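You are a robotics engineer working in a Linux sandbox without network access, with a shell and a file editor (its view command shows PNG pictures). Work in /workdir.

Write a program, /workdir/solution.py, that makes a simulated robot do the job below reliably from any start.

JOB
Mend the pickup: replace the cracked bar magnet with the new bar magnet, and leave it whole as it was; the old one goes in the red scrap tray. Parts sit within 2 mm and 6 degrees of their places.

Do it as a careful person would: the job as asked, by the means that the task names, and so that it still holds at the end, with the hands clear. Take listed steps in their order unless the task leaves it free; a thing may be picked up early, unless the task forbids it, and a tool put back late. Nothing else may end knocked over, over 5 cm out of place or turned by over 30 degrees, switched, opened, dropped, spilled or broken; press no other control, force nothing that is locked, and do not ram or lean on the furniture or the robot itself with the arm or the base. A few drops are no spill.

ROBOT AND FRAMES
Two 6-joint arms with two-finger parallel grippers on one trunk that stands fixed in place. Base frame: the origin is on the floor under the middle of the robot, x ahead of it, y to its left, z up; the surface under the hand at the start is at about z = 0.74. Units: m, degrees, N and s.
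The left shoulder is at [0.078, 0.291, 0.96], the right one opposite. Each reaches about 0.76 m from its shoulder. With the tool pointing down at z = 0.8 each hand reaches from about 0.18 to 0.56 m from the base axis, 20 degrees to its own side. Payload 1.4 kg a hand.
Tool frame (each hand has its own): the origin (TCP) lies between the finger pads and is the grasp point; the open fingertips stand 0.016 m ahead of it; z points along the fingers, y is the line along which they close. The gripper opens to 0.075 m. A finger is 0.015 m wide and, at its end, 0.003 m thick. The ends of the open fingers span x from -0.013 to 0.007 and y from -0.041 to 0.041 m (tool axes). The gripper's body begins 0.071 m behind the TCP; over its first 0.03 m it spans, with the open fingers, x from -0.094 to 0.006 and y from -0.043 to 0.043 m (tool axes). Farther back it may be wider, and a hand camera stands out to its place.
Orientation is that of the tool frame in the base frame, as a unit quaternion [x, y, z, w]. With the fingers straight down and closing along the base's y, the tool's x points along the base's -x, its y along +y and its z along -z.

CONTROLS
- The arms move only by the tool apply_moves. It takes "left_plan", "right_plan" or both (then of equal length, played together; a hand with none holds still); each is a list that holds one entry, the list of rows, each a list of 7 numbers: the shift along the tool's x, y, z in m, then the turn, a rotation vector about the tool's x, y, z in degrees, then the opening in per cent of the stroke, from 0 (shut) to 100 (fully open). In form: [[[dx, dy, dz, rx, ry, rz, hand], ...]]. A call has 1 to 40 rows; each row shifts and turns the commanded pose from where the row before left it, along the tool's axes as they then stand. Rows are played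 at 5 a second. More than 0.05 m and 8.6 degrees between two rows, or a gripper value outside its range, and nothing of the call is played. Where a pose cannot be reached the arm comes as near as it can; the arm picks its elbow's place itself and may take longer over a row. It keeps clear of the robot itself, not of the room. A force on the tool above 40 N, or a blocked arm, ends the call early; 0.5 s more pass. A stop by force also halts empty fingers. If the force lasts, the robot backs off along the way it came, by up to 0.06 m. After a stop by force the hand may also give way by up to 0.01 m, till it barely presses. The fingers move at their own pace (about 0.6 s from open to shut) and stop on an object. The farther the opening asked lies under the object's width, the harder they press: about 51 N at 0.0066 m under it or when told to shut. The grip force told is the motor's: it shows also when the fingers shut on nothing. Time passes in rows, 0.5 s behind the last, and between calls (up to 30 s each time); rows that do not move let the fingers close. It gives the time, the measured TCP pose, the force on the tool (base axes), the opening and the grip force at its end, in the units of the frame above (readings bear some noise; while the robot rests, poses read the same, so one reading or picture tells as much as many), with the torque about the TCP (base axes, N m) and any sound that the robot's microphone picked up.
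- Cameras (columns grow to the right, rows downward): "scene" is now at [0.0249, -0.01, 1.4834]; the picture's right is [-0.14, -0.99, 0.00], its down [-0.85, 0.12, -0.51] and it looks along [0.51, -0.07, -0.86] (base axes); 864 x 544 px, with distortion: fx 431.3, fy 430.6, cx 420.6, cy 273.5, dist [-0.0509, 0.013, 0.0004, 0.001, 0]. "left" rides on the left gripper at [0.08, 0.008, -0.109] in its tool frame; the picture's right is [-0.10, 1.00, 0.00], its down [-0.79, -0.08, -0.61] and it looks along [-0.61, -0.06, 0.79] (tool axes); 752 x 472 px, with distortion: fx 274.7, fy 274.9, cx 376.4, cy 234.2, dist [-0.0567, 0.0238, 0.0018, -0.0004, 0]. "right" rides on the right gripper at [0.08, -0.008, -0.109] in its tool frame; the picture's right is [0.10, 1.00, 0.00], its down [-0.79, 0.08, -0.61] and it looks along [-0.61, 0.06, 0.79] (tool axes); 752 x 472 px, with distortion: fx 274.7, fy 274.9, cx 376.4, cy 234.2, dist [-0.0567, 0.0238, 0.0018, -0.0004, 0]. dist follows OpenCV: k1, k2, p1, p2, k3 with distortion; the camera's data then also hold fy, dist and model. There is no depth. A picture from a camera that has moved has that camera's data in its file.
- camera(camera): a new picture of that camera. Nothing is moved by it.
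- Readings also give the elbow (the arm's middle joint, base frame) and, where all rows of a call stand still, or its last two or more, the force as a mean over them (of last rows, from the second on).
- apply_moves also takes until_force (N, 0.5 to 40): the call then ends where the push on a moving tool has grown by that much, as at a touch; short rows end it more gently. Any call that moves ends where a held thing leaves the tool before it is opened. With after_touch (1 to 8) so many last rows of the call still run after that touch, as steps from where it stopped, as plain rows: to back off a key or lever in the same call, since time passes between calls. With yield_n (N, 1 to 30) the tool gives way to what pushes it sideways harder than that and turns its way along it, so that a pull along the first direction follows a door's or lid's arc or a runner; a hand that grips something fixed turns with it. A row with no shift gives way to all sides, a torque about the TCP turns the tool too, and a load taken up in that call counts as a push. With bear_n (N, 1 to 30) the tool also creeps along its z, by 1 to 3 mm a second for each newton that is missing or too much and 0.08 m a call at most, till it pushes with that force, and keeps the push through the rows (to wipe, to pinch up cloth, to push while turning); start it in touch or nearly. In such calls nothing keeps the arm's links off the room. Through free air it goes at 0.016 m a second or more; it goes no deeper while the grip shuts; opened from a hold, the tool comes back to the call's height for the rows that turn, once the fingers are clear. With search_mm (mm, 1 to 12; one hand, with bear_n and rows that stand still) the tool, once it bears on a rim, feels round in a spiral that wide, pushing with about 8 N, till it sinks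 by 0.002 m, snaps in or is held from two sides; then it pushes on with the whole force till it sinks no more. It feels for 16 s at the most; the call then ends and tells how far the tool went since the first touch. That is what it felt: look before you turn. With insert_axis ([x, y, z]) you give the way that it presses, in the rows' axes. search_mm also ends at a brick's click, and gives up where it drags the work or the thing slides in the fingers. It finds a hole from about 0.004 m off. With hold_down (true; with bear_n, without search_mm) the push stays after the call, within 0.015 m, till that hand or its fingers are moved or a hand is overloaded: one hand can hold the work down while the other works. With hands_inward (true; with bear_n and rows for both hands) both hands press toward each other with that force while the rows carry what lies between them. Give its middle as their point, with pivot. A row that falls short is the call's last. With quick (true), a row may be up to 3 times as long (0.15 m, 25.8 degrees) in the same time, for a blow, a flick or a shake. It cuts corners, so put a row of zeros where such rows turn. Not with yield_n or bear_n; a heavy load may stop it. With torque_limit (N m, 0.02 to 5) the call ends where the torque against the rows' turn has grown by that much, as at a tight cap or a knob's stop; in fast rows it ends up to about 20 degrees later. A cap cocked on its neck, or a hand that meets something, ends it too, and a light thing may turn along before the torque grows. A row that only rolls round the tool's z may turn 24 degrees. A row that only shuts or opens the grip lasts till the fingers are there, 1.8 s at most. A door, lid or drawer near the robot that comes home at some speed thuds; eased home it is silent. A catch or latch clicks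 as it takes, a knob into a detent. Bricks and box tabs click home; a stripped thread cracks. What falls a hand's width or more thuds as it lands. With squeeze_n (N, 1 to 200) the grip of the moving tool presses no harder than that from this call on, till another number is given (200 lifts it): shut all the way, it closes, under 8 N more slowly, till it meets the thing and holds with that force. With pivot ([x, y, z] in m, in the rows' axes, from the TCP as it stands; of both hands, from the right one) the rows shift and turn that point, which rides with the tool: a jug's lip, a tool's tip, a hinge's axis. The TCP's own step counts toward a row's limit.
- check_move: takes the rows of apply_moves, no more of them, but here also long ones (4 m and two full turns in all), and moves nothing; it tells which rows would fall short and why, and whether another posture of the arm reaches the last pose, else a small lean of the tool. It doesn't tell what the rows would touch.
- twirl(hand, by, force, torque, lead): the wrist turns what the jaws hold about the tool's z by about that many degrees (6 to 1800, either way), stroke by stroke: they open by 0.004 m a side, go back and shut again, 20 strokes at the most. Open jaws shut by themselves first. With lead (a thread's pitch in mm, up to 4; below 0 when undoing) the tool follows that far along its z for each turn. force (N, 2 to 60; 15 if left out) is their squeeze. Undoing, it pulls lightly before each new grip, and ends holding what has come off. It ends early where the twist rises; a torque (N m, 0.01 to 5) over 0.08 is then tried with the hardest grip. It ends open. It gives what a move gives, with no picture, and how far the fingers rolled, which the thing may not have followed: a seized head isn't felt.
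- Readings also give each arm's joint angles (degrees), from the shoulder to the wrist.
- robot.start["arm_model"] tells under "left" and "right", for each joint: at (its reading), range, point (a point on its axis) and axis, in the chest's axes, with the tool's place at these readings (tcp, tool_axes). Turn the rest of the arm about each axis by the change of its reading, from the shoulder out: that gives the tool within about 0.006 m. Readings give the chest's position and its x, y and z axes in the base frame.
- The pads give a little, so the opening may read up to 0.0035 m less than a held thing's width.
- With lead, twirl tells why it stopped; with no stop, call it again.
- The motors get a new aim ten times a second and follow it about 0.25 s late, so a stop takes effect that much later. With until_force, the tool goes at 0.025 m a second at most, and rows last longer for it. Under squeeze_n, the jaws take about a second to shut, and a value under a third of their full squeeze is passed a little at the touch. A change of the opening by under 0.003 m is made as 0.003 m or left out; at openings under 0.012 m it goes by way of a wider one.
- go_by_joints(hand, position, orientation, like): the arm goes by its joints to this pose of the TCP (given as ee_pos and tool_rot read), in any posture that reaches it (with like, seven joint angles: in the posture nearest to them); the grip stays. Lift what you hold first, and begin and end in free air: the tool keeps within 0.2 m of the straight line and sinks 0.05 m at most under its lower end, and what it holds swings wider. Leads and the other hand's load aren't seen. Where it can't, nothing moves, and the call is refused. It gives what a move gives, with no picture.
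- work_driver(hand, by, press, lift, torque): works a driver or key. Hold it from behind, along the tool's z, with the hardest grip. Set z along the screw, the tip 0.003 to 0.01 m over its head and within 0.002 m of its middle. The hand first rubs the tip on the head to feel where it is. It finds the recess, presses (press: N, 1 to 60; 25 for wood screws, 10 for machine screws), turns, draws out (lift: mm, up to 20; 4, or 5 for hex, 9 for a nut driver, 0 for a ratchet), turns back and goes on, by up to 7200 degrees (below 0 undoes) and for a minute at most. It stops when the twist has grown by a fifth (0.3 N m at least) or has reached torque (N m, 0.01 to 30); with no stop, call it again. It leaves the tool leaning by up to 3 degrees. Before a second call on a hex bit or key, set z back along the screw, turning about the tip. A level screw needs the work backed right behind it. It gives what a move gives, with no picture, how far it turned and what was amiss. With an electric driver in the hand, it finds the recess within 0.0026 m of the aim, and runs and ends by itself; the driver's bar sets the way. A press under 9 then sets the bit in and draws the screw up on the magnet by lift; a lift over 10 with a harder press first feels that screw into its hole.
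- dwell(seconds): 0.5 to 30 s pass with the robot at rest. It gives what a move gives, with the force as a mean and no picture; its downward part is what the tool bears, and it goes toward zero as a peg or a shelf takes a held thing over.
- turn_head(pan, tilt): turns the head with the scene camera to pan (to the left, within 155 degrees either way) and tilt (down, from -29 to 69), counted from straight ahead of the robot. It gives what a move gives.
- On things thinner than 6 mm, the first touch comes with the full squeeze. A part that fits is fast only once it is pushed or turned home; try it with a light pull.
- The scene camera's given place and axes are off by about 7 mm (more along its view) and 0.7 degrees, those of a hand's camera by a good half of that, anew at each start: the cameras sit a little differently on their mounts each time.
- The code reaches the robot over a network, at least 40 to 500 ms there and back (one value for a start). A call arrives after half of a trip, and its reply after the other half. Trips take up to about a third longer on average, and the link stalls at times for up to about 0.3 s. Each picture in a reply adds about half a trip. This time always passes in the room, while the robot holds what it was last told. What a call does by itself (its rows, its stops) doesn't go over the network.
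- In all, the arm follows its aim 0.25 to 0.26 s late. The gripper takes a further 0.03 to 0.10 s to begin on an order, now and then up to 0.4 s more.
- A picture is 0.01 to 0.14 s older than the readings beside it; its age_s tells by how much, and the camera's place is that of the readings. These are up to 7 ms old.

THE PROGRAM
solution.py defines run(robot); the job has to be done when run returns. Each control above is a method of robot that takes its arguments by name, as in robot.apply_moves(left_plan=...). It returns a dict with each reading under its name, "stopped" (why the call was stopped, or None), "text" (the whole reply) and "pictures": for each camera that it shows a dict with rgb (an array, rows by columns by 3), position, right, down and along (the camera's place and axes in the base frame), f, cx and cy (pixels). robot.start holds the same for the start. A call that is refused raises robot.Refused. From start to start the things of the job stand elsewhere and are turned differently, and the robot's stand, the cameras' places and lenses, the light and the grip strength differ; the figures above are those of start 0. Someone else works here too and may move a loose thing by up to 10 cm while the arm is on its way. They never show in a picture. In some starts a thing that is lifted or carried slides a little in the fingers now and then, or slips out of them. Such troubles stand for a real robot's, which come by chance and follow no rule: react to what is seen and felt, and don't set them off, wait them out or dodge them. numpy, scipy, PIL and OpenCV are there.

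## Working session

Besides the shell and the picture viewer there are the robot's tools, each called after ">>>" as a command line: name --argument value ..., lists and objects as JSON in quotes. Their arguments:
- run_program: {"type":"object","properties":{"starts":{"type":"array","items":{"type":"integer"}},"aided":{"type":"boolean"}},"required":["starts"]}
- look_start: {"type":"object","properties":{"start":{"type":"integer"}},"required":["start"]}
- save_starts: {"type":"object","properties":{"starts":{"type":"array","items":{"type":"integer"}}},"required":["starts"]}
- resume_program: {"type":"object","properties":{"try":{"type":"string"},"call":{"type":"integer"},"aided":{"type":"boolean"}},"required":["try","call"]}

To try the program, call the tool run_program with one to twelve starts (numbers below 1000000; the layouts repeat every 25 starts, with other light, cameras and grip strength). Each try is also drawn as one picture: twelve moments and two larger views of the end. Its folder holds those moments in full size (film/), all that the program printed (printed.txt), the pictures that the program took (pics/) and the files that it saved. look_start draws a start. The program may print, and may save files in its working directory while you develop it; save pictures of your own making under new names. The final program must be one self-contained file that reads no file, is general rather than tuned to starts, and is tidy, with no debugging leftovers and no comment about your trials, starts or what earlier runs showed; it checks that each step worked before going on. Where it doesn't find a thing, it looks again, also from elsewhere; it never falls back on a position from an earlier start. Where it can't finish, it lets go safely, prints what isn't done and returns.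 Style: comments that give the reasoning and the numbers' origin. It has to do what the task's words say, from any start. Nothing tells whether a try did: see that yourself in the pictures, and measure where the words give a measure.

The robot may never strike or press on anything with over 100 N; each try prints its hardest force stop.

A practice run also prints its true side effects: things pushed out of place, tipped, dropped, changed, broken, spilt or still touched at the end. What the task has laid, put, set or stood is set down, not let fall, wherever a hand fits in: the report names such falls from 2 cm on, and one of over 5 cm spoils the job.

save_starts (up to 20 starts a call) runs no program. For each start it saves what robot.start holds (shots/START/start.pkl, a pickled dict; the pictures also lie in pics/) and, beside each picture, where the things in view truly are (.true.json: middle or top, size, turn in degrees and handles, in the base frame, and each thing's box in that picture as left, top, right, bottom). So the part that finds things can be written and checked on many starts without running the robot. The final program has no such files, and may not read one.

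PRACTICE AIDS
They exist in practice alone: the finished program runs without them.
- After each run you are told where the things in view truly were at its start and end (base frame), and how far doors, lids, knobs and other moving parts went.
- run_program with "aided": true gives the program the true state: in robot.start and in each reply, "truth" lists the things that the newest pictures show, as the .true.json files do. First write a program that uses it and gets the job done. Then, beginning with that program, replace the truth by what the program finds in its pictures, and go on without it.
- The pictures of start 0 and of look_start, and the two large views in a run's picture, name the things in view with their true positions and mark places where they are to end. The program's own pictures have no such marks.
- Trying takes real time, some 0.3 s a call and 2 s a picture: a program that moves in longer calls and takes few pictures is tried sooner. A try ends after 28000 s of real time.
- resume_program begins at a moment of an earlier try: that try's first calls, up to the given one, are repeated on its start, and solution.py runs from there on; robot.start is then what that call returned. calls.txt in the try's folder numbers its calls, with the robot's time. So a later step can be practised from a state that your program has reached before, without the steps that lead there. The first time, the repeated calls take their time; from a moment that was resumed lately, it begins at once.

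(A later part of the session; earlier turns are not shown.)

View /workdir/pics/m1.png

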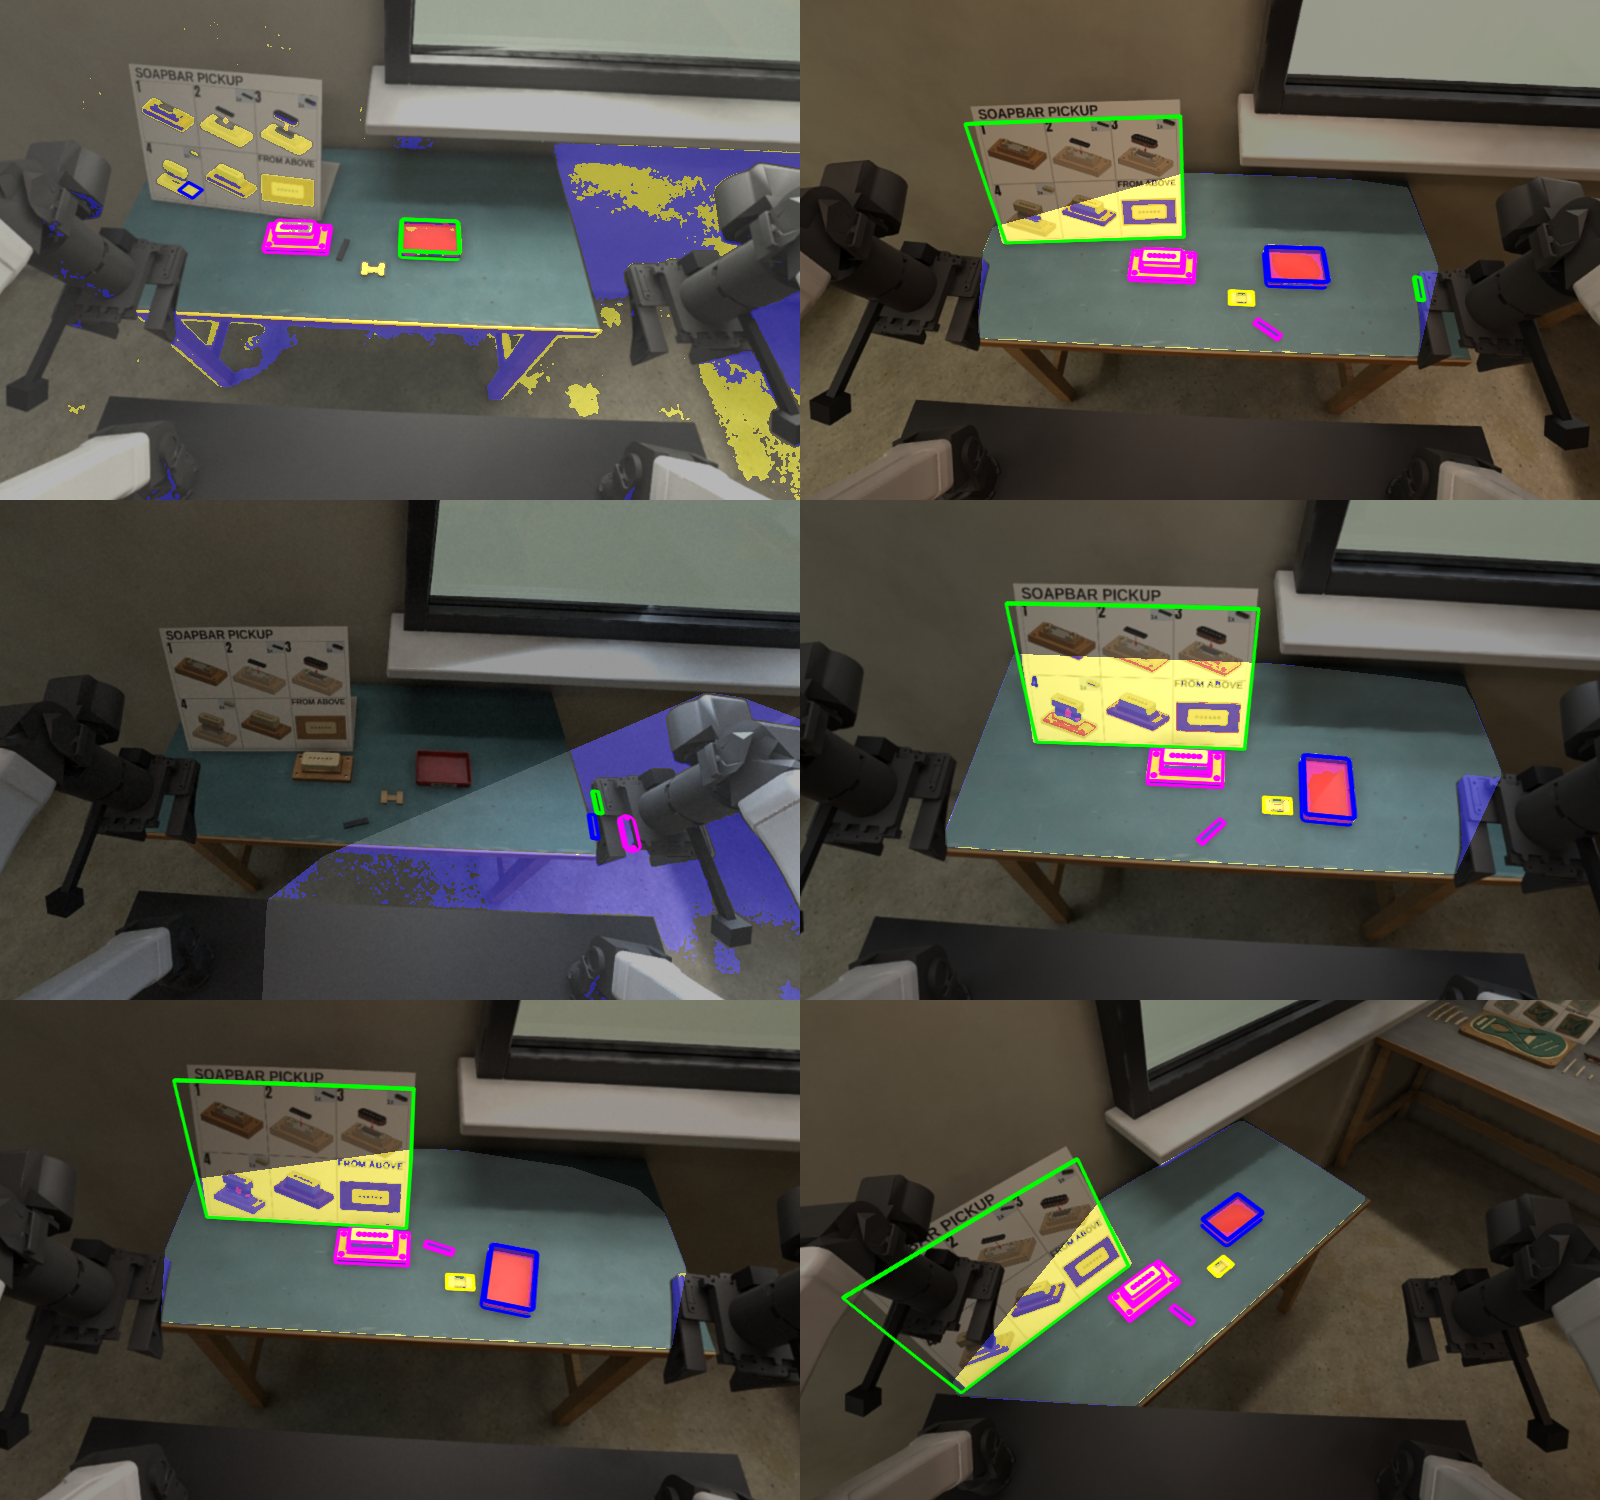

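```bash
cd /workdir; wc -l src/*.py dev/*.py; cat src/a_geom.py src/b_shapes.py
```

```text
  116 src/a_geom.py
   38 src/b_shapes.py
  147 src/c_pic.py
  145 src/d_arm.py
   81 src/e_survey.py
   13 dev/a1.py
   23 dev/b1.py
   44 dev/b2.py
   53 dev/b3.py
   10 dev/c1.py
   13 dev/c2.py
   19 dev/c3.py
   16 dev/c4.py
   13 dev/c5.py
   80 dev/core0.py
   22 dev/d1.py
   23 dev/d2.py
   17 dev/d3.py
   18 dev/d4.py
   10 dev/d5.py
    6 dev/d6.py
   15 dev/d7.py
   20 dev/d8.py
   23 dev/e1.py
   24 dev/e2.py
   24 dev/e3.py
   11 dev/f1.py
   38 dev/kin.py
   12 dev/mont.py
   55 dev/u.py
   93 dev/v0.py
 1222 total
import cv2
import numpy as np
from numpy.linalg import inv, norm
from scipy.spatial import ConvexHull
from scipy.spatial.transform import Rotation

MM = 0.001
DEG = np.pi / 180
TABLE = 0.74  # height of the table top, from the task


class Trouble(Exception):
    """A step did not work out; the text says what was seen."""


# ---------------------------------------------------------------- poses (4 x 4 matrices)

def frame(position=(0, 0, 0), turn=(0, 0, 0)):
    """The pose with this position (m) and rotation vector (rad)."""
    pose = np.eye(4)
    pose[:3, :3] = cv2.Rodrigues(np.array(turn, float))[0]
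    pose[:3, 3] = position
    return pose


def twist(pose):
    """Position and rotation vector of a pose, as six numbers."""
    return np.r_[pose[:3, 3], Rotation.from_matrix(pose[:3, :3]).as_rotvec()]


def apply(pose, points):
    return points @ pose[:3, :3].T + pose[:3, 3]


def heading(pose):
    """The direction of a thing's long (x) axis, seen from above."""
    return np.arctan2(pose[1, 0], pose[0, 0])


def flat(x, y, yaw, z=TABLE):
    """The pose of a thing that lies level."""
    return frame((x, y, z), (0, 0, yaw))


def raised(pose, height):
    return frame((0, 0, height)) @ pose


def spread(x, y, z, roll, pitch, yaw):
    """How far a pose may be off along and about its own axes, from mm and degrees."""
    return np.r_[np.multiply((x, y, z), MM), np.multiply((roll, pitch, yaw), DEG)]


# ---------------------------------------------------------------- shapes (sizes in mm)

def ring(half_x, half_y, z, radius=0, at=(0, 0)):
    """A level rectangle with rounded corners, anticlockwise."""
    arc = np.linspace(0, np.pi / 2, 1 if radius == 0 else 4 if radius < 8 else 7)
    points = np.array([(at[0] + i * (half_x - radius) + radius * np.cos(a + k * np.pi / 2),
                        at[1] + j * (half_y - radius) + radius * np.sin(a + k * np.pi / 2), z)
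                       for k, (i, j) in enumerate([(1, 1), (-1, 1), (-1, -1), (1, -1)]) for a in arc])
    return points[norm(points - np.roll(points, 1, 0), axis=1) > 1e-6] * MM


def block(half_x, half_y, bottom, top, edges, radius=0, at=(0, 0)):
    """An upright piece of a shape; edges names those of its edges that show well."""
    return ring(half_x, half_y, bottom, radius, at), ring(half_x, half_y, top, radius, at), edges


def disc(radius, z, at):
    """A circle on a face: a hole or a screw head."""
    return block(radius, radius, z, z, "top", radius, at)


class Shape:
    """Convex pieces, each spanned between two rings, with points every 2 mm along their edges."""

    def __init__(self, pieces):
        self.pieces, self.solids, samples = pieces, [], []
        for low, high, edges in pieces:
            after_low, after_high = np.roll(low, -1, 0), np.roll(high, -1, 0)
            wall = np.cross(after_low - low, high - low)
            lines = []
            if "top" in edges:
                lines += [(a, b, 0 * n, 0 * n) for a, b, n in zip(high, after_high, wall)]
            if "foot" in edges:
                lines += [(a, b, 0 * n, 0 * n) for a, b, n in zip(low, after_low, wall)]
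            if "side" in edges:  # these show only on the outline, so the walls beside them are kept
                lines += zip(low, high, wall, np.roll(wall, 1, 0))
            for a, b, wall_a, wall_b in lines:
                count = max(1, int(norm(b - a) / (2 * MM)))
                samples += [(a + (b - a) * (k + 0.5) / count, (b - a) / norm(b - a), wall_a, wall_b)
                            for k in range(count)]
            if high[0, 2] > low[0, 2]:
                self.solids.append(np.unique(ConvexHull(np.r_[low, high]).equations.round(7), axis=0))
        self.points, self.along, self.wall_a, self.wall_b = np.reshape(samples, (-1, 4, 3)).transpose(1, 0, 2)
        self.corners = np.vstack([np.r_[low, high] for low, high, _ in pieces])
        self.size = self.corners.max(0)  # half its length, half its width, and its height

    def hides(self, eye, points, grow):
        """Which points have a piece, grown by so much, between them and the eye."""
        hidden = np.zeros(len(points), bool)
        for planes in self.solids:
            a = planes[:, :3] @ eye + planes[:, 3] - grow
            b = points @ planes[:, :3].T + planes[:, 3] - grow
            cut = a / np.where(a == b, 1e-12, a - b)
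            enter = np.where((a > 0) & (b <= 0), cut, 0).max(1)
            leave = np.where((a <= 0) & (b > 0), cut, 1).min(1)
            hidden |= (enter < leave) & ~((a > 0) & (b > 0)).any(1)
        return hidden

    def distance(self, points):
        """A lower bound on each point's distance from the shape; negative inside."""
        return np.min([(points @ p[:, :3].T + p[:, 3]).max(1) for p in self.solids], axis=0)


# All sizes were measured in hand-camera pictures. A thing's frame lies in the middle of its
# underside, with x along its length.
ENDS = (1, -1)
BOARD = [block(70, 34.8, 0, 14.8, "top foot side"), block(47, 20.8, 16, 27.4, "top foot"),
         *(disc(3.9, 15.9, (59.2 * i, 24 * j)) for i in ENDS for j in ENDS)]
BASEPLATE = [block(40.7, 14.9, 28, 29.3, "top", 5.7),
             *(block(4.9, 11.9, 29.5, 36, "top foot side", at=(33.7 * i, 0)) for i in ENDS),  # spacers
             *(block(1.9, 1.9, 36, 43, "side", 1.9, (34.6 * i, 0)) for i in ENDS),  # pins
             *(block(4.9, 1.75, 29.5, 32.8, "top", at=(23.9 * i, 8.65 * j)) for i in ENDS for j in ENDS)]
MAGNET = Shape([block(28, 6, 0, 6, "top foot side")])
BOBBIN = Shape([block(40.2, 14.5, 0, 10.6, "top foot", 12.2), *(disc(2.6, 10.6, (34.6 * i, 0)) for i in ENDS)])
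COVER = Shape([block(43.6, 18, 0, 22, "top foot side", 6.3),
               *(disc(3.1, 22, (9.86 * (k - 2.5), 0)) for k in range(6))])
TRAY = Shape([block(65, 45, 24, 24, "top", 6), block(62, 42, 24, 24, "top", 3), block(65, 45, 0, 0, "top", 6),
              block(62, 42, 0, 4, ""), *(block(1.5, 42, 0, 24, "", at=(63 * i, 0)) for i in ENDS),
              *(block(62, 1.5, 0, 24, "", at=(0, 43 * i)) for i in ENDS)])
REST = Shape([block(25, 16, 0, 8, "top")])
# The leaflet is a tent; its frame lies 20 mm behind its front foot.
LEAFLET = Shape([(ring(210, 96.5, 0, at=(0, 76.5)), ring(210, 2, 265, at=(0, 76.5)), "top foot side")])

# The parts from the bottom up, as the leaflet shows them, each with the height of its seat.
LAYERS = [(MAGNET, 29.5 * MM), (BOBBIN, 36 * MM), (COVER, 28 * MM)]
# The pickup with none to all of its parts in place.
PICKUP = [Shape(BOARD + BASEPLATE + [(low + (0, 0, seat), high + (0, 0, seat), edges)
                                     for part, seat in LAYERS[:count] for low, high, edges in part.pieces])
          for count in range(4)]


def fingers(opening):
    """Both fingers in the tool frame, from their sections (z, x from, x to, thickness)."""
    pieces = []
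    for side in ENDS:
        root, bend, tip = (ring((x1 - x0) / 2, t / 2, z, at=((x0 + x1) / 2, side * (opening / MM + t + 0.6) / 2))
                           for z, x0, x1, t in [(-40, -44, 7.1, 18.8), (-12, -26.6, 7, 7.2), (16, -6.8, 6.4, 2.5)])
        pieces += [(root, bend, "side"), (bend, tip, "side top")]
    return Shape(pieces)
```

```bash
cd /workdir; cat src/c_pic.py src/d_arm.py
```

```text
# ---------------------------------------------------------------- finding a known shape in a picture

class Picture:
    """A picture, and the pose of its camera in the base frame."""

    def __init__(self, data, pose=None):
        self.rgb = cv2.GaussianBlur(data["rgb"].astype(np.float32), (0, 0), 0.6)
        self.size = np.array(self.rgb.shape[1::-1])
        self.focal = np.array([data["f"], data["fy"]])
        self.centre = np.array([data["cx"], data["cy"]])
        self.dist = np.array(data["dist"], float)
        axes = Rotation.from_matrix(np.array([data["right"], data["down"], data["along"]]).T)
        self.pose = frame(data["position"], axes.as_rotvec()) if pose is None else pose
        self.in_front = []  # (shape, pose, margin) of things that may hide what is sought

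    def project(self, pose, points):
        """The pixels of points that are given in the frame pose."""
        x, y, z = apply(inv(self.pose) @ pose, points).T
        x, y = x / np.maximum(z, 0.01), y / np.maximum(z, 0.01)
        k1, k2, p1, p2, k3 = self.dist
        r = x * x + y * y
        scale = 1 + r * (k1 + r * (k2 + r * k3))
        return np.c_[x * scale + 2 * p1 * x * y + p2 * (r + 2 * x * x),
                     y * scale + 2 * p2 * x * y + p1 * (r + 2 * y * y)] * self.focal + self.centre

    def on_level(self, pixels, z):
        """Where the rays of these pixels meet the height z, as x and y."""
        plain = (np.reshape(pixels, (-1, 1, 2)) - self.centre) / self.focal
        rays = cv2.undistortPoints(plain, np.eye(3), self.dist)[:, 0]
        rays = np.c_[rays, np.ones(len(rays))] @ self.pose[:3, :3].T
        eye = self.pose[:3, 3]
        return eye[:2] + rays[:, :2] * (z - eye[2]) / np.minimum(rays[:, 2:], -1e-3)

    def shows(self, pose, points):
        """Which points lie in the picture with nothing known in front of them."""
        pixels = self.project(pose, points)
        seen = ((pixels > 3) & (pixels < self.size - 4)).all(1)
        for shape, place, margin in self.in_front:
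            back = inv(place)
            seen &= ~shape.hides((back @ self.pose)[:3, 3], apply(back @ pose, points), margin)
        return seen

    def visible_edges(self, shape, pose):
        """The points and directions of the shape's edges that this camera sees."""
        eye = (inv(pose) @ self.pose)[:3, 3]
        view = eye - shape.points
        keep = np.flatnonzero((shape.wall_a * view).sum(1) * (shape.wall_b * view).sum(1) <= 0)
        keep = keep[~shape.hides(eye, shape.points[keep], -0.2 * MM)]
        keep = keep[self.shows(pose, shape.points[keep])]
        return shape.points[keep], shape.along[keep]

    def edge_normals(self, pose, points, along):
        pixels = self.project(pose, points)
        step = self.project(pose, points + 0.1 * MM * along) - pixels
        return pixels, step[:, ::-1] * (-1, 1) / (norm(step, axis=1)[:, None] + 1e-12)

    def colours(self, pixels):
        return cv2.remap(self.rgb, pixels.astype(np.float32), None, cv2.INTER_LINEAR,
                         borderMode=cv2.BORDER_REPLICATE)

    def nearest_edges(self, pixels, normals, reach):
        """For each pixel the best edge within reach along its normal, and how clear it is (0 to 1)."""
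        steps = np.arange(-reach - 1.5, reach + 1.51, 0.5)
        lines = pixels[:, None] + steps[:, None] * normals[:, None]
        beside = (normals[:, ::-1] * (-1, 1))[:, None]
        profile = sum(self.colours(lines + k * beside) for k in (-1, 0, 1)) / 3
        slope = norm(profile[:, 2:] - profile[:, :-2], axis=2)
        before, here, after, steps = slope[:, :-2], slope[:, 1:-1], slope[:, 2:], steps[2:-2]
        merit = ((here >= before) & (here > after)) * np.sqrt(here) * np.exp(-(steps / reach) ** 2)
        best = np.arange(len(pixels)), merit.argmax(1)
        a, b, c = before[best], here[best], after[best]
        offset = steps[best[1]] + 0.25 * (a - c) / np.minimum(a - 2 * b + c, -1e-6)  # top of a parabola
        clear = (merit[best] > 0) * np.clip((b - 4) / 16, 0, 1)  # grain reaches 4 grey levels a pixel
        return pixels + (clear > 0)[:, None] * offset[:, None] * normals, clear

    def fit(self, shape, pose, expected, doubt, reaches=(4, 2.5, 1.5, 1.5)):
        """Pull the shape's edges onto the picture's, held to the expected pose within its doubt.

        Returns the pose and the share of the visible edges that then lie on an edge."""
        for reach in reaches:
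            points, along = self.visible_edges(shape, pose)
            if len(points) < 15:
                return pose, 0.0
            pixels, normals = self.edge_normals(pose, points, along)
            found, clear = self.nearest_edges(pixels, normals, reach)

            def misfit(trial):
                return ((self.project(trial, points) - found) * normals).sum(1)

            error = misfit(pose)
            slopes = np.array([misfit(pose @ frame(d[:3], d[3:])) - error for d in 1e-5 * np.eye(6)]).T / 1e-5
            off, step = twist(inv(expected) @ pose), np.zeros(6)
            for _ in range(4):
                weight = clear / (1 + ((error + slopes @ step) / (0.3 * reach)) ** 2)
                step = -np.linalg.solve(slopes.T @ (slopes * weight[:, None]) + np.diag(doubt ** -2),
                                        slopes.T @ (weight * error) + off * doubt ** -2)
            pose = pose @ frame(step[:3], step[3:])
        return pose, float(np.mean(np.sqrt(clear) * np.exp(-(misfit(pose) / 0.8) ** 2)))

    def edge_maps(self):
        """How much of an edge there is near each pixel, for eight directions of its normal."""
        dx, dy = (cv2.Sobel(self.rgb, cv2.CV_32F, i, 1 - i, scale=1 / 8) for i in (1, 0))
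        xx, xy, yy = (dx * dx).sum(2), (dx * dy).sum(2), (dy * dy).sum(2)
        turns = np.arange(8, dtype=np.float32) * np.float32(np.pi / 8)
        across = [np.sqrt(np.abs(c * c * xx + 2 * c * s * xy + s * s * yy))
                  for c, s in zip(np.cos(turns), np.sin(turns))]
        pure = [np.maximum(across[k] - 1.5 * across[k - 4], 0) for k in range(8)]
        return np.array([cv2.GaussianBlur(p / (p + 8), (0, 0), 1.2) for p in pure])

    def locate(self, shape, expected, doubt, guesses=60):
        """Search for the shape within the doubt about the expected pose; returns what fit returns.

        Each guess at its distance and attitude is slid over the picture, and the best few are fitted."""
        points, along = self.visible_edges(shape, expected)
        if len(points) < 15:
            return expected, 0.0
        middle = points.mean(0)
        few = slice(None, None, 1 + len(points) // 150)
        points, along = points[few], along[few]
        # The shifts square to the line of sight that move the shape by one column and one row.
        sight = (inv(expected) @ self.pose)[:3, 3] - middle
        rate = (self.project(expected, middle + MM * np.eye(3)) - self.project(expected, middle[None])).T / MM
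        per_pixel = inv(np.vstack([rate, sight]))[:, :2]
        half_u, half_v = np.clip(3 * norm(rate * doubt[:3], axis=1), 3, 60).astype(int)
        shifts = np.stack(np.meshgrid(np.arange(-half_u, half_u + 1), np.arange(-half_v, half_v + 1)), -1)
        shifts = shifts @ per_pixel.T
        pad = 130
        if not hasattr(self, "maps"):
            self.maps = np.pad(self.edge_maps(), ((0, 0), (pad, pad), (pad, pad)), constant_values=0.1)
        ranked = []
        for k, guess in enumerate(np.random.default_rng(0).normal(size=(guesses, 6)) * doubt):
            guess = guess * (k > 0)
            turn = frame(middle) @ frame(turn=guess[3:]) @ frame(-middle)
            turn[:3, 3] += sight * (guess[:3] @ sight) / (sight @ sight)
            pixels, normals = self.edge_normals(expected @ turn, points, along)
            u, v = (np.clip(pixels.round(), -60, self.size + 60).astype(int) + pad).T
            way = np.round(np.arctan2(normals[:, 1], normals[:, 0]) * 8 / np.pi).astype(int) % 8
            score = sum(self.maps[w, b - half_v:b + half_v + 1, a - half_u:a + half_u + 1]
                        for w, a, b in zip(way, u, v)) / len(u)
            score = score - 0.002 * (((shifts + turn[:3, 3]) / doubt[:3]) ** 2).sum(2)
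            best = np.unravel_index(score.argmax(), score.shape)
            ranked.append((score[best], expected @ frame(shifts[best]) @ turn))
        ranked.sort(key=lambda entry: -entry[0])
        fits = [self.fit(shape, pose, expected, doubt) for _, pose in ranked[:2 + guesses // 15]]
        return max(fits, key=lambda f: f[1] - 0.003 * np.sum((twist(inv(expected) @ f[0]) / doubt) ** 2))


# ---------------------------------------------------------------- one arm

def tool_pose(position, yaw, lean):
    """The tool pointing down, its camera toward the robot at yaw 0, leaning toward the camera by lean."""
    return frame(position, (0, 0, yaw)) @ frame(turn=(0, np.pi - lean, 0))


class Arm:
    """Moves one arm smoothly, making up for its joints' friction, and looks through its camera."""

    # Half of each joint's dead band (degrees): so far its aim must lead before it follows.
    BAND = np.array([0.1, 0.95, 0.3, 0.2, 0.36, 0.32])

    def __init__(self, robot, hand):
        self.robot, self.hand = robot, hand
        start = robot.start
        model = start["arm_model"][hand]
        self.used = [k for k, axis in enumerate(model["axis"]) if norm(axis) > 0.5]  # of seven, one is a blank
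        chest = np.array(start["chest axes"]).T
        self.model_angles, self.limits = (np.array(model[key])[self.used] for key in ("at", "range"))
        self.pivots = np.array(model["point"])[self.used] @ chest.T + start["chest position"]
        self.axes = np.array(model["axis"])[self.used] @ chest.T
        self.axes /= norm(self.axes, axis=1)[:, None]
        self.model_tool = frame(chest @ model["tcp"] + start["chest position"],
                                Rotation.from_matrix(chest @ np.array(model["tool_axes"]).T).as_rotvec())
        self.error = np.eye(4)  # shift, and turn about the TCP, from the read pose to the seen one
        self.read(start)
        self.aim = self.angles.copy()  # the joint angles of the commanded pose
        self.slack = np.zeros(6)  # where each joint stands in its dead band, from -1 to 1
        self.grip = 100.0
        self.mount = inv(self.reading) @ Picture(start["pictures"][hand]).pose
        self.mount_match = 0.0

    def forward(self, angles):
        """The tool's pose at these joint angles, and its Jacobian (per radian)."""
        moved, pivots, axes = np.eye(4), [], []
        for axis, pivot, angle in zip(self.axes, self.pivots, (angles - self.model_angles) * DEG):
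            pivots.append(apply(moved, pivot))
            axes.append(moved[:3, :3] @ axis)
            turn = frame(turn=axis * angle)
            turn[:3, 3] = pivot - turn[:3, :3] @ pivot
            moved = moved @ turn
        pose = moved @ self.model_tool
        return pose, np.r_[np.cross(axes, pose[:3, 3] - pivots).T, np.transpose(axes)]

    def solve(self, reading, angles):
        """Joint angles near the given ones at which the tool reads so; None if out of reach."""
        for _ in range(30):
            pose, jacobian = self.forward(angles)
            miss = np.r_[reading[:3, 3] - pose[:3, 3], twist(reading @ inv(pose))[3:]]
            if norm(miss) < 2e-5:
                return angles
            step = np.linalg.solve(jacobian.T @ jacobian + 1e-6 * np.eye(6), jacobian.T @ miss)
            angles = np.clip(angles + step / max(1, np.abs(step).max() / 0.4) / DEG, *self.limits.T)
        return None

    def corrected(self, pose, sign=1):
        """A read pose as it truly is, or with sign -1 a true pose as it will read."""
        error = self.error if sign > 0 else frame(*-twist(self.error).reshape(2, 3))
        result = error @ pose
        result[:3, 3] = pose[:3, 3] + error[:3, 3]
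        return result

    @property
    def pose(self):
        return self.corrected(self.reading)

    def learn_pose(self, pose):
        """The tool was seen to be at this pose."""
        self.error = pose @ inv(self.reading)
        self.error[:3, 3] = pose[:3, 3] - self.reading[:3, 3]

    def read(self, reply):
        self.reply = reply
        self.opening = reply[self.hand + "_opening"]
        self.reading = frame(reply[self.hand + "_ee_pos"],
                             Rotation.from_quat(reply[self.hand + "_tool_rot"]).as_rotvec())
        rounded = np.array(reply[self.hand + "_joint angles"])[self.used]
        exact = self.solve(self.reading, rounded)
        self.angles = rounded if exact is None else exact

    def play(self, aims, **options):
        """Play one row for each of these aims; says whether all were played."""
        poses = [self.forward(angles)[0] for angles in [self.aim, *aims]]
        rows = [[*(twist(inv(a) @ b) / (1, 1, 1, DEG, DEG, DEG)).tolist(), self.grip]
                for a, b in zip(poses, poses[1:])]
        self.read(self.robot.apply_moves(**{self.hand + "_plan": [rows]}, **options))
        played = not self.reply["stopped"] and "out of reach" not in self.reply["text"]
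        self.aim = aims[-1].copy() if played else self.angles.copy()  # a stop re-bases the command
        return played

    def follow(self, waypoints, pace=1.0, **options):
        """Go along these joint angles, easing in and out, since an abrupt stop leaves the arm swinging."""
        path = np.array([self.angles, *waypoints])
        poses = [self.forward(angles)[0] for angles in path]
        steps = np.array([twist(inv(a) @ b) for a, b in zip(poses, poses[1:])])
        rows = np.max([norm(steps[:, :3], axis=1) / 0.018, norm(steps[:, 3:], axis=1) / (4 * DEG),
                       np.abs(np.diff(path, axis=0)).max(1) / 4], axis=0) / pace
        marks = np.r_[0, np.cumsum(rows + 1e-6)]
        count = int(np.clip(marks[-1] + 5, 5, 38))
        eased = marks[-1] * (1 - np.cos(np.pi * np.arange(count + 1) / count)) / 2
        track = np.array([np.interp(eased, marks, column) for column in path.T]).T
        before, lag, slack, aims = self.angles, self.aim - self.angles, self.slack, []
        for a, b in zip(track, track[1:]):
            # A joint that is to turn by 0.15 degrees gets its aim carried across the whole dead band.
            slack = np.clip(slack + np.clip((b - a) / 0.075, -1, 1), -1, 1)
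            aims.append(b + lag + (slack - self.slack) * self.BAND)
        played = self.play(aims + aims[-1:] * 2, **options)
        gained = (self.aim - self.angles - lag) / self.BAND
        moved = self.angles - before
        self.slack = np.where(np.abs(track - before).max(0) > 1, slack,
                              np.where(np.abs(moved) > 0.12, np.sign(moved), np.clip(self.slack + gained, -1, 1)))
        return played

    def line(self, start, goal, angles):
        """Joint angles along the straight way between two true poses; None if it leaves the reach."""
        turn = twist(inv(start) @ goal)[3:]
        count = 1 + int(max(norm(goal[:3, 3] - start[:3, 3]) / 0.01, norm(turn) / (10 * DEG)))
        way = []
        for share in np.arange(1, count + 1) / count:
            pose = start @ frame(turn=turn * share)
            pose[:3, 3] += share * (goal[:3, 3] - start[:3, 3])
            angles = self.solve(self.corrected(pose, -1), angles)
            if angles is None:
                return None
            way.append(angles)
        return way

    def move(self, goal, pace=1.0, **options):
        way = self.line(self.pose, goal, self.angles)
        if way is None:
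            raise Trouble(f"the {self.hand} arm does not reach {goal[:3, 3].round(3)}")
        return self.follow(way, pace, **options)

    def set_opening(self, opening, **options):
        self.grip = float(np.clip(100 * opening / 0.075, 0, 100))
        self.play([self.aim], **options)

    def look(self):
        """A picture from the hand's camera, in which the fingers are known to be in the way."""
        picture = Picture(self.robot.camera(camera=self.hand)["pictures"][self.hand], self.pose @ self.mount)
        picture.in_front = [(fingers(self.opening), self.pose, 0.8 * MM)]
        return picture
```

```bash
cd /workdir; cat src/e_survey.py dev/u.py dev/d8.py; cat shots/0/pics/*scene*.true.json | head -c 3000
```

```text
# ---------------------------------------------------------------- the table, seen from the head

class Survey:
    """A head-camera picture, sorted by colour and searched for things that lie on the table."""

    CELL = 2 * MM
    ORIGIN = np.array([0.05, -0.6])  # the map covers all that the arms can reach
    SIZE = (450, 650)

    def __init__(self, picture):
        self.picture = picture
        red, green, blue = cv2.split(cv2.GaussianBlur(picture.rgb, (0, 0), 0.7) + 4)
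        warmth, light = np.log(2 * red / (green + blue)), red + green + blue
        # The table's top is the one large teal thing; the others' colours are taken against it.
        teal = self.largest((warmth < np.percentile(warmth, 12) + 0.1) & (light > 120))
        warmth, light = warmth - np.median(warmth[teal]), light / np.median(light[teal])
        self.bare = warmth < 0.16  # grey lies at 0.3, wood at 0.8, and the tray beyond that
        top = cv2.convexHull(cv2.findNonZero(self.largest(self.bare & (light > 0.25)).astype(np.uint8)))
        self.top = cv2.fillConvexPoly(np.zeros(teal.shape, np.uint8), top, 1) > 0
        self.other = self.top & ~self.bare
        self.red = self.other & (warmth > 0.55) & (green < 1.3 * blue)
        self.pale = self.other & ~self.red & (light > 0.9)
        self.dark = self.other & (light < 0.9)
        self.unclaimed = np.ones(teal.shape, bool)

    @staticmethod
    def largest(mask):
        mask = cv2.morphologyEx(mask.astype(np.uint8), cv2.MORPH_OPEN, np.ones((5, 5)))
        _, labels, stats, _ = cv2.connectedComponentsWithStats(mask, connectivity=4)
        return labels == 1 + stats[1:, cv2.CC_STAT_AREA].argmax()

    def from_above(self, mask, height=0.0):
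        """A mask of the picture as a map (rows along x, columns along y) at a height over the table."""
        cells = np.indices(self.SIZE).reshape(2, -1).T * self.CELL + self.ORIGIN
        pixels = self.picture.project(np.eye(4), np.c_[cells, np.full(len(cells), TABLE + height)])
        return cv2.remap(mask.astype(np.float32), pixels.reshape(*self.SIZE, 2).astype(np.float32), None,
                         cv2.INTER_LINEAR)

    def patches(self, mask, half_x, half_y, height, count):
        """The poses at which an oblong of this size is best filled by the mask, with bare table round it."""
        filled, bare = self.from_above(mask & self.unclaimed, height), self.from_above(self.bare, height)
        reach = int((np.hypot(half_x, half_y) + 0.02) / self.CELL)
        x, y = np.mgrid[-reach:reach + 1, -reach:reach + 1] * self.CELL
        best, yaws = np.zeros(self.SIZE), np.zeros(self.SIZE)
        for yaw in np.arange(-180, 0, 6) * DEG:
            out = np.maximum(np.abs(x * np.cos(yaw) + y * np.sin(yaw)) - half_x,
                             np.abs(y * np.cos(yaw) - x * np.sin(yaw)) - half_y)
            inside, around = out < 0, (out > 0.004) & (out < 0.014)
            score = (cv2.filter2D(filled, -1, inside / inside.sum())
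                     * (0.2 + 0.8 * cv2.filter2D(bare, -1, around / around.sum())))
            yaws[score > best] = yaw
            best = np.maximum(best, score)
        found = []
        while len(found) < count and best.max() > 0.25:
            cell = np.unravel_index(best.argmax(), self.SIZE)
            found.append((flat(*(self.ORIGIN + np.multiply(cell, self.CELL)), yaws[cell]), best.max()))
            cv2.circle(best, (int(cell[1]), int(cell[0])), int(half_x / self.CELL), 0, -1)
        return found

    def find(self, shape, mask, least=0.45):
        """The pose of the thing of this shape and colour, or None; its pixels then count as taken."""
        half_x, half_y, height = shape.size
        if shape is LEAFLET:  # only the strip along its front foot lies near the table
            half_y, height = 0.02, 0
        best, best_merit = None, 0
        for pose, fill in self.patches(mask, half_x, half_y, min(height, 0.03) / 2, 3):
            if pose[:2, 1] @ pose[:2, 3] < 0:  # y is to point away from the robot
                pose = pose @ frame(turn=(0, 0, np.pi))
            pose, match = self.picture.locate(shape, pose, spread(8, 6, 0.5, 0.2, 0.2, 4), 15)
            if match > least and match * fill > best_merit:
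                best, best_merit = flat(*pose[:2, 3], heading(pose)), match * fill
        if best is not None:
            self.claim(shape, best)
        return best

    def claim(self, shape, pose):
        outline = cv2.convexHull(self.picture.project(pose, shape.corners).round().astype(np.int32))
        taken = cv2.fillConvexPoly(np.zeros(self.bare.shape, np.uint8), outline, 1)
        self.unclaimed &= cv2.dilate(taken, np.ones((3, 3))) == 0


import sys,glob,json,pickle,time,os
import numpy as np,cv2
np.set_printoptions(precision=2,suppress=True,linewidth=220,formatter={'float':lambda x:'%6.2f'%x})
for f in sorted(glob.glob('/workdir/src/*.py')): exec(compile(open(f).read(),f,'exec'))
def loadpic(f):
    d=json.load(open(f[:-4]+'.json'));d['rgb']=cv2.imread(f)[:,:,::-1].copy();return d
def draw(pic,items,crop=(215,0,535,280),z=3,txt=''):
    im=cv2.resize(np.clip(pic.rgb[crop[1]:crop[3],crop[0]:crop[2]],0,255).astype(np.uint8),None,fx=z,fy=z,interpolation=cv2.INTER_CUBIC)
    for k,(B,M) in enumerate(items):
        for u in (pic.project(M,pic.visible_edges(B,M)[0])-crop[:2]+.5)*z-.5:
            if np.abs(u).max()<1e4: cv2.circle(im,(int(u[0]*16),int(u[1]*16)),13,[(255,0,255),(0,255,0),(0,0,255),(255,255,0)][k%4],-1,cv2.LINE_AA,4)
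    cv2.putText(im,txt,(4,14),0,.5,(255,255,255),1)
    return im
def sheet(ims,cols,f='/workdir/pics/m1.png'):
    h=max(m.shape[0] for m in ims);w=max(m.shape[1] for m in ims);W=np.zeros((h*((len(ims)+cols-1)//cols),w*cols,3),np.uint8)
    for i,m in enumerate(ims):W[i//cols*h:i//cols*h+m.shape[0],i%cols*w:i%cols*w+m.shape[1]]=m
    cv2.imwrite(f,W[:,:,::-1])
def mmdeg(M): return twist(M)/spread(1,1,1,1,1,1)
S10=[1,2,7,8,11,13,17,19,21,22,23,24]
def toolpose(e):
    M=np.eye(4);M[:3,:3]=e[5];M[:3,3]=e[4];return M
def calibrate(D,keys,groups,reaches,lam=.1,verbose=True):
    """groups: list of dict(pose, expected, doubt, views=[(pic, make(D)->Shape, cachekey)])"""
    x0=np.array([D[k] for k in keys],float);x=x0.copy();nx=len(x);lam=np.array([lam.get(k,.1) if isinstance(lam,dict) else lam for k in keys])
    for r in reaches:
        D={**D,**dict(zip(keys,x))};cache={};H=np.zeros((nx+6*len(groups),)*2);g=np.zeros(len(H));E=[]
        for j,G in enumerate(groups):
            M=G['pose'];s=slice(nx+6*j,nx+6*j+6)
            for p,mk,ck in G['views']:
                if ck not in cache:
                    B=mk(D);dP=[]
                    for k in keys:
                        for h in(-.003,.003):
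                            B2=mk({**D,k:D[k]+h})
                            if len(B2.points)==len(B.points):dP.append((B2.points-B.points)/h);break
                        else: dP.append(0*B.points)
                    cache[ck]=B,np.array(dP),{tuple(q):i for i,q in enumerate(B.points)}
                B,dP,ix=cache[ck];P,A=p.visible_edges(B,M)
                if len(P)<15:continue
                i=[ix[tuple(q)] for q in P];u,n=p.edge_normals(M,P,A);q,w=p.nearest_edges(u,n,r);f=lambda M,X:((p.project(M,X)-q)*n).sum(1);e=f(M,P)
                J=np.array([(f(M,P+.01*dP[a][i])-e)/.01 for a in range(nx)]+[(f(M@frame(d[:3],d[3:]),P)-e)/1e-5 for d in np.eye(6)*1e-5]).T
                W=w/(1+(e/(.3*r))**2);id_=np.r_[np.arange(nx),np.arange(s.start,s.stop)]
                H[np.ix_(id_,id_)]+=J.T@(J*W[:,None]);g[id_]+=J.T@(W*e);E+=list(e[w>.5])
            H[s,s]+=np.diag(G['doubt']**-2);g[s]+=twist(inv(G['expected'])@M)*G['doubt']**-2
        H[:nx,:nx]+=np.diag(lam);g[:nx]+=lam*(x-x0);d=-np.linalg.solve(H,g);x=x+d[:nx]
        for j,G in enumerate(groups):G['pose']=G['pose']@frame(d[nx+6*j:][:3],d[nx+6*j+3:][:3])
    if verbose:print({k:round(float(v),2) for k,v in zip(keys,x)},round(float(np.median(np.abs(E))),3))
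    return {**D,**dict(zip(keys,x))}
def truth(s):
    T={}
    for k in (s%25,s%25+25):
        for f in glob.glob(f'/workdir/shots/{k}/pics/*.true.json'):
            for t in json.load(open(f))['things']:
                if 'centre' in t: T[t['name']]=t
    return T
exec(open('/workdir/dev/u.py').read())
ims=[]
for s in S10:
    L=pickle.load(open(f'runs/010_start{s}/log.pkl','rb'));t0=time.time()
    e=[e for e in L if e[0]=='pic'][0];p=Picture(e[3]);T=truth(s);V=Survey(p);it=[];o=''
    lo=p.locate
    def spy(*a):
        r=lo(*a);Q.append(r[1]);return r
    p.locate=spy
    for n,sh,m in(('pickup cover',PICKUP[3],V.other&~V.red),('pickup leaflet',LEAFLET,V.other),('red scrap tray',TRAY,V.red),('magnet rest',REST,V.pale),('c',COVER,V.pale),('b',BOBBIN,V.dark),('new bar magnet',MAGNET,V.dark),('m',MAGNET,V.dark)):
        Q=[];M=V.find(sh,m);o+=' |%s %s'%(n.split()[-1][:4],','.join('%d'%(100*q) for q in Q))
        if M is None:continue
        it.append((sh,M))
        if n not in T:o+=' FALSE';continue
        if sh is LEAFLET:M=M@frame((0,.0765,0))
        o+=' (%d %d %.0f)'%(*(1000*(M[:2,3]-T[n]['centre'][:2])),(heading(M)/DEG-T[n]['yaw']+90)%180-90)
    print(s,o,'%.1fs'%(time.time()-t0))
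    p.rgb=p.rgb*.6+100*np.dstack([V.red|V.pale,V.pale,V.dark])+30*V.top[...,None]
    if s in(1,7,11,19,22,24):ims.append(draw(p,it,(30,20,830,520),1))
sheet(ims,2)
{"time_s": 0.0, "things": [{"name": "new bar magnet", "centre": [0.382, 0.03, 0.743], "size": [0.056, 0.012, 0.006], "yaw": 75.0, "tilt": 0, "foot_top_z": [0.74, 0.746], "box": [350, 306, 382, 317]}, {"name": "wound bobbin", "centre": [0.495, 0.08, 0.782], "size": [0.08, 0.029, 0.012], "yaw": -90.0, "tilt": 0, "foot_top_z": [0.776, 0.788], "box": [319, 248, 347, 254]}, {"name": "pickup cover", "centre": [0.495, 0.08, 0.779], "size": [0.087, 0.036, 0.022], "yaw": -90.0, "tilt": 0, "foot_top_z": [0.768, 0.79], "box": [310, 241, 357, 267]}, {"name": "red scrap tray", "top": [0.505, -0.21, 0.744], "size": [0.124, 0.084], "yaw": -90.0}, {"name": "magnet rest", "centre": [0.425, -0.09, 0.744], "size": [0.05, 0.032, 0.008], "yaw": -90.0, "tilt": 0, "foot_top_z": [0.74, 0.748], "box": [412, 274, 440, 293]}, {"name": "red scrap tray", "centre": [0.505, -0.21, 0.752], "size": [0.13, 0.09, 0.024], "yaw": -90.0, "tilt": 0, "foot_top_z": [0.74, 0.764], "box": [443, 223, 512, 265]}, {"name": "pickup leaflet", "centre": [0.678, 0.198, 0.873], "size": [0.42, 0.193, 0.265], "yaw": -88.0, "tilt": 0, "foot_top_z": [0.74, 1.005], "box": [116, 67, 380, 250]}]}
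```

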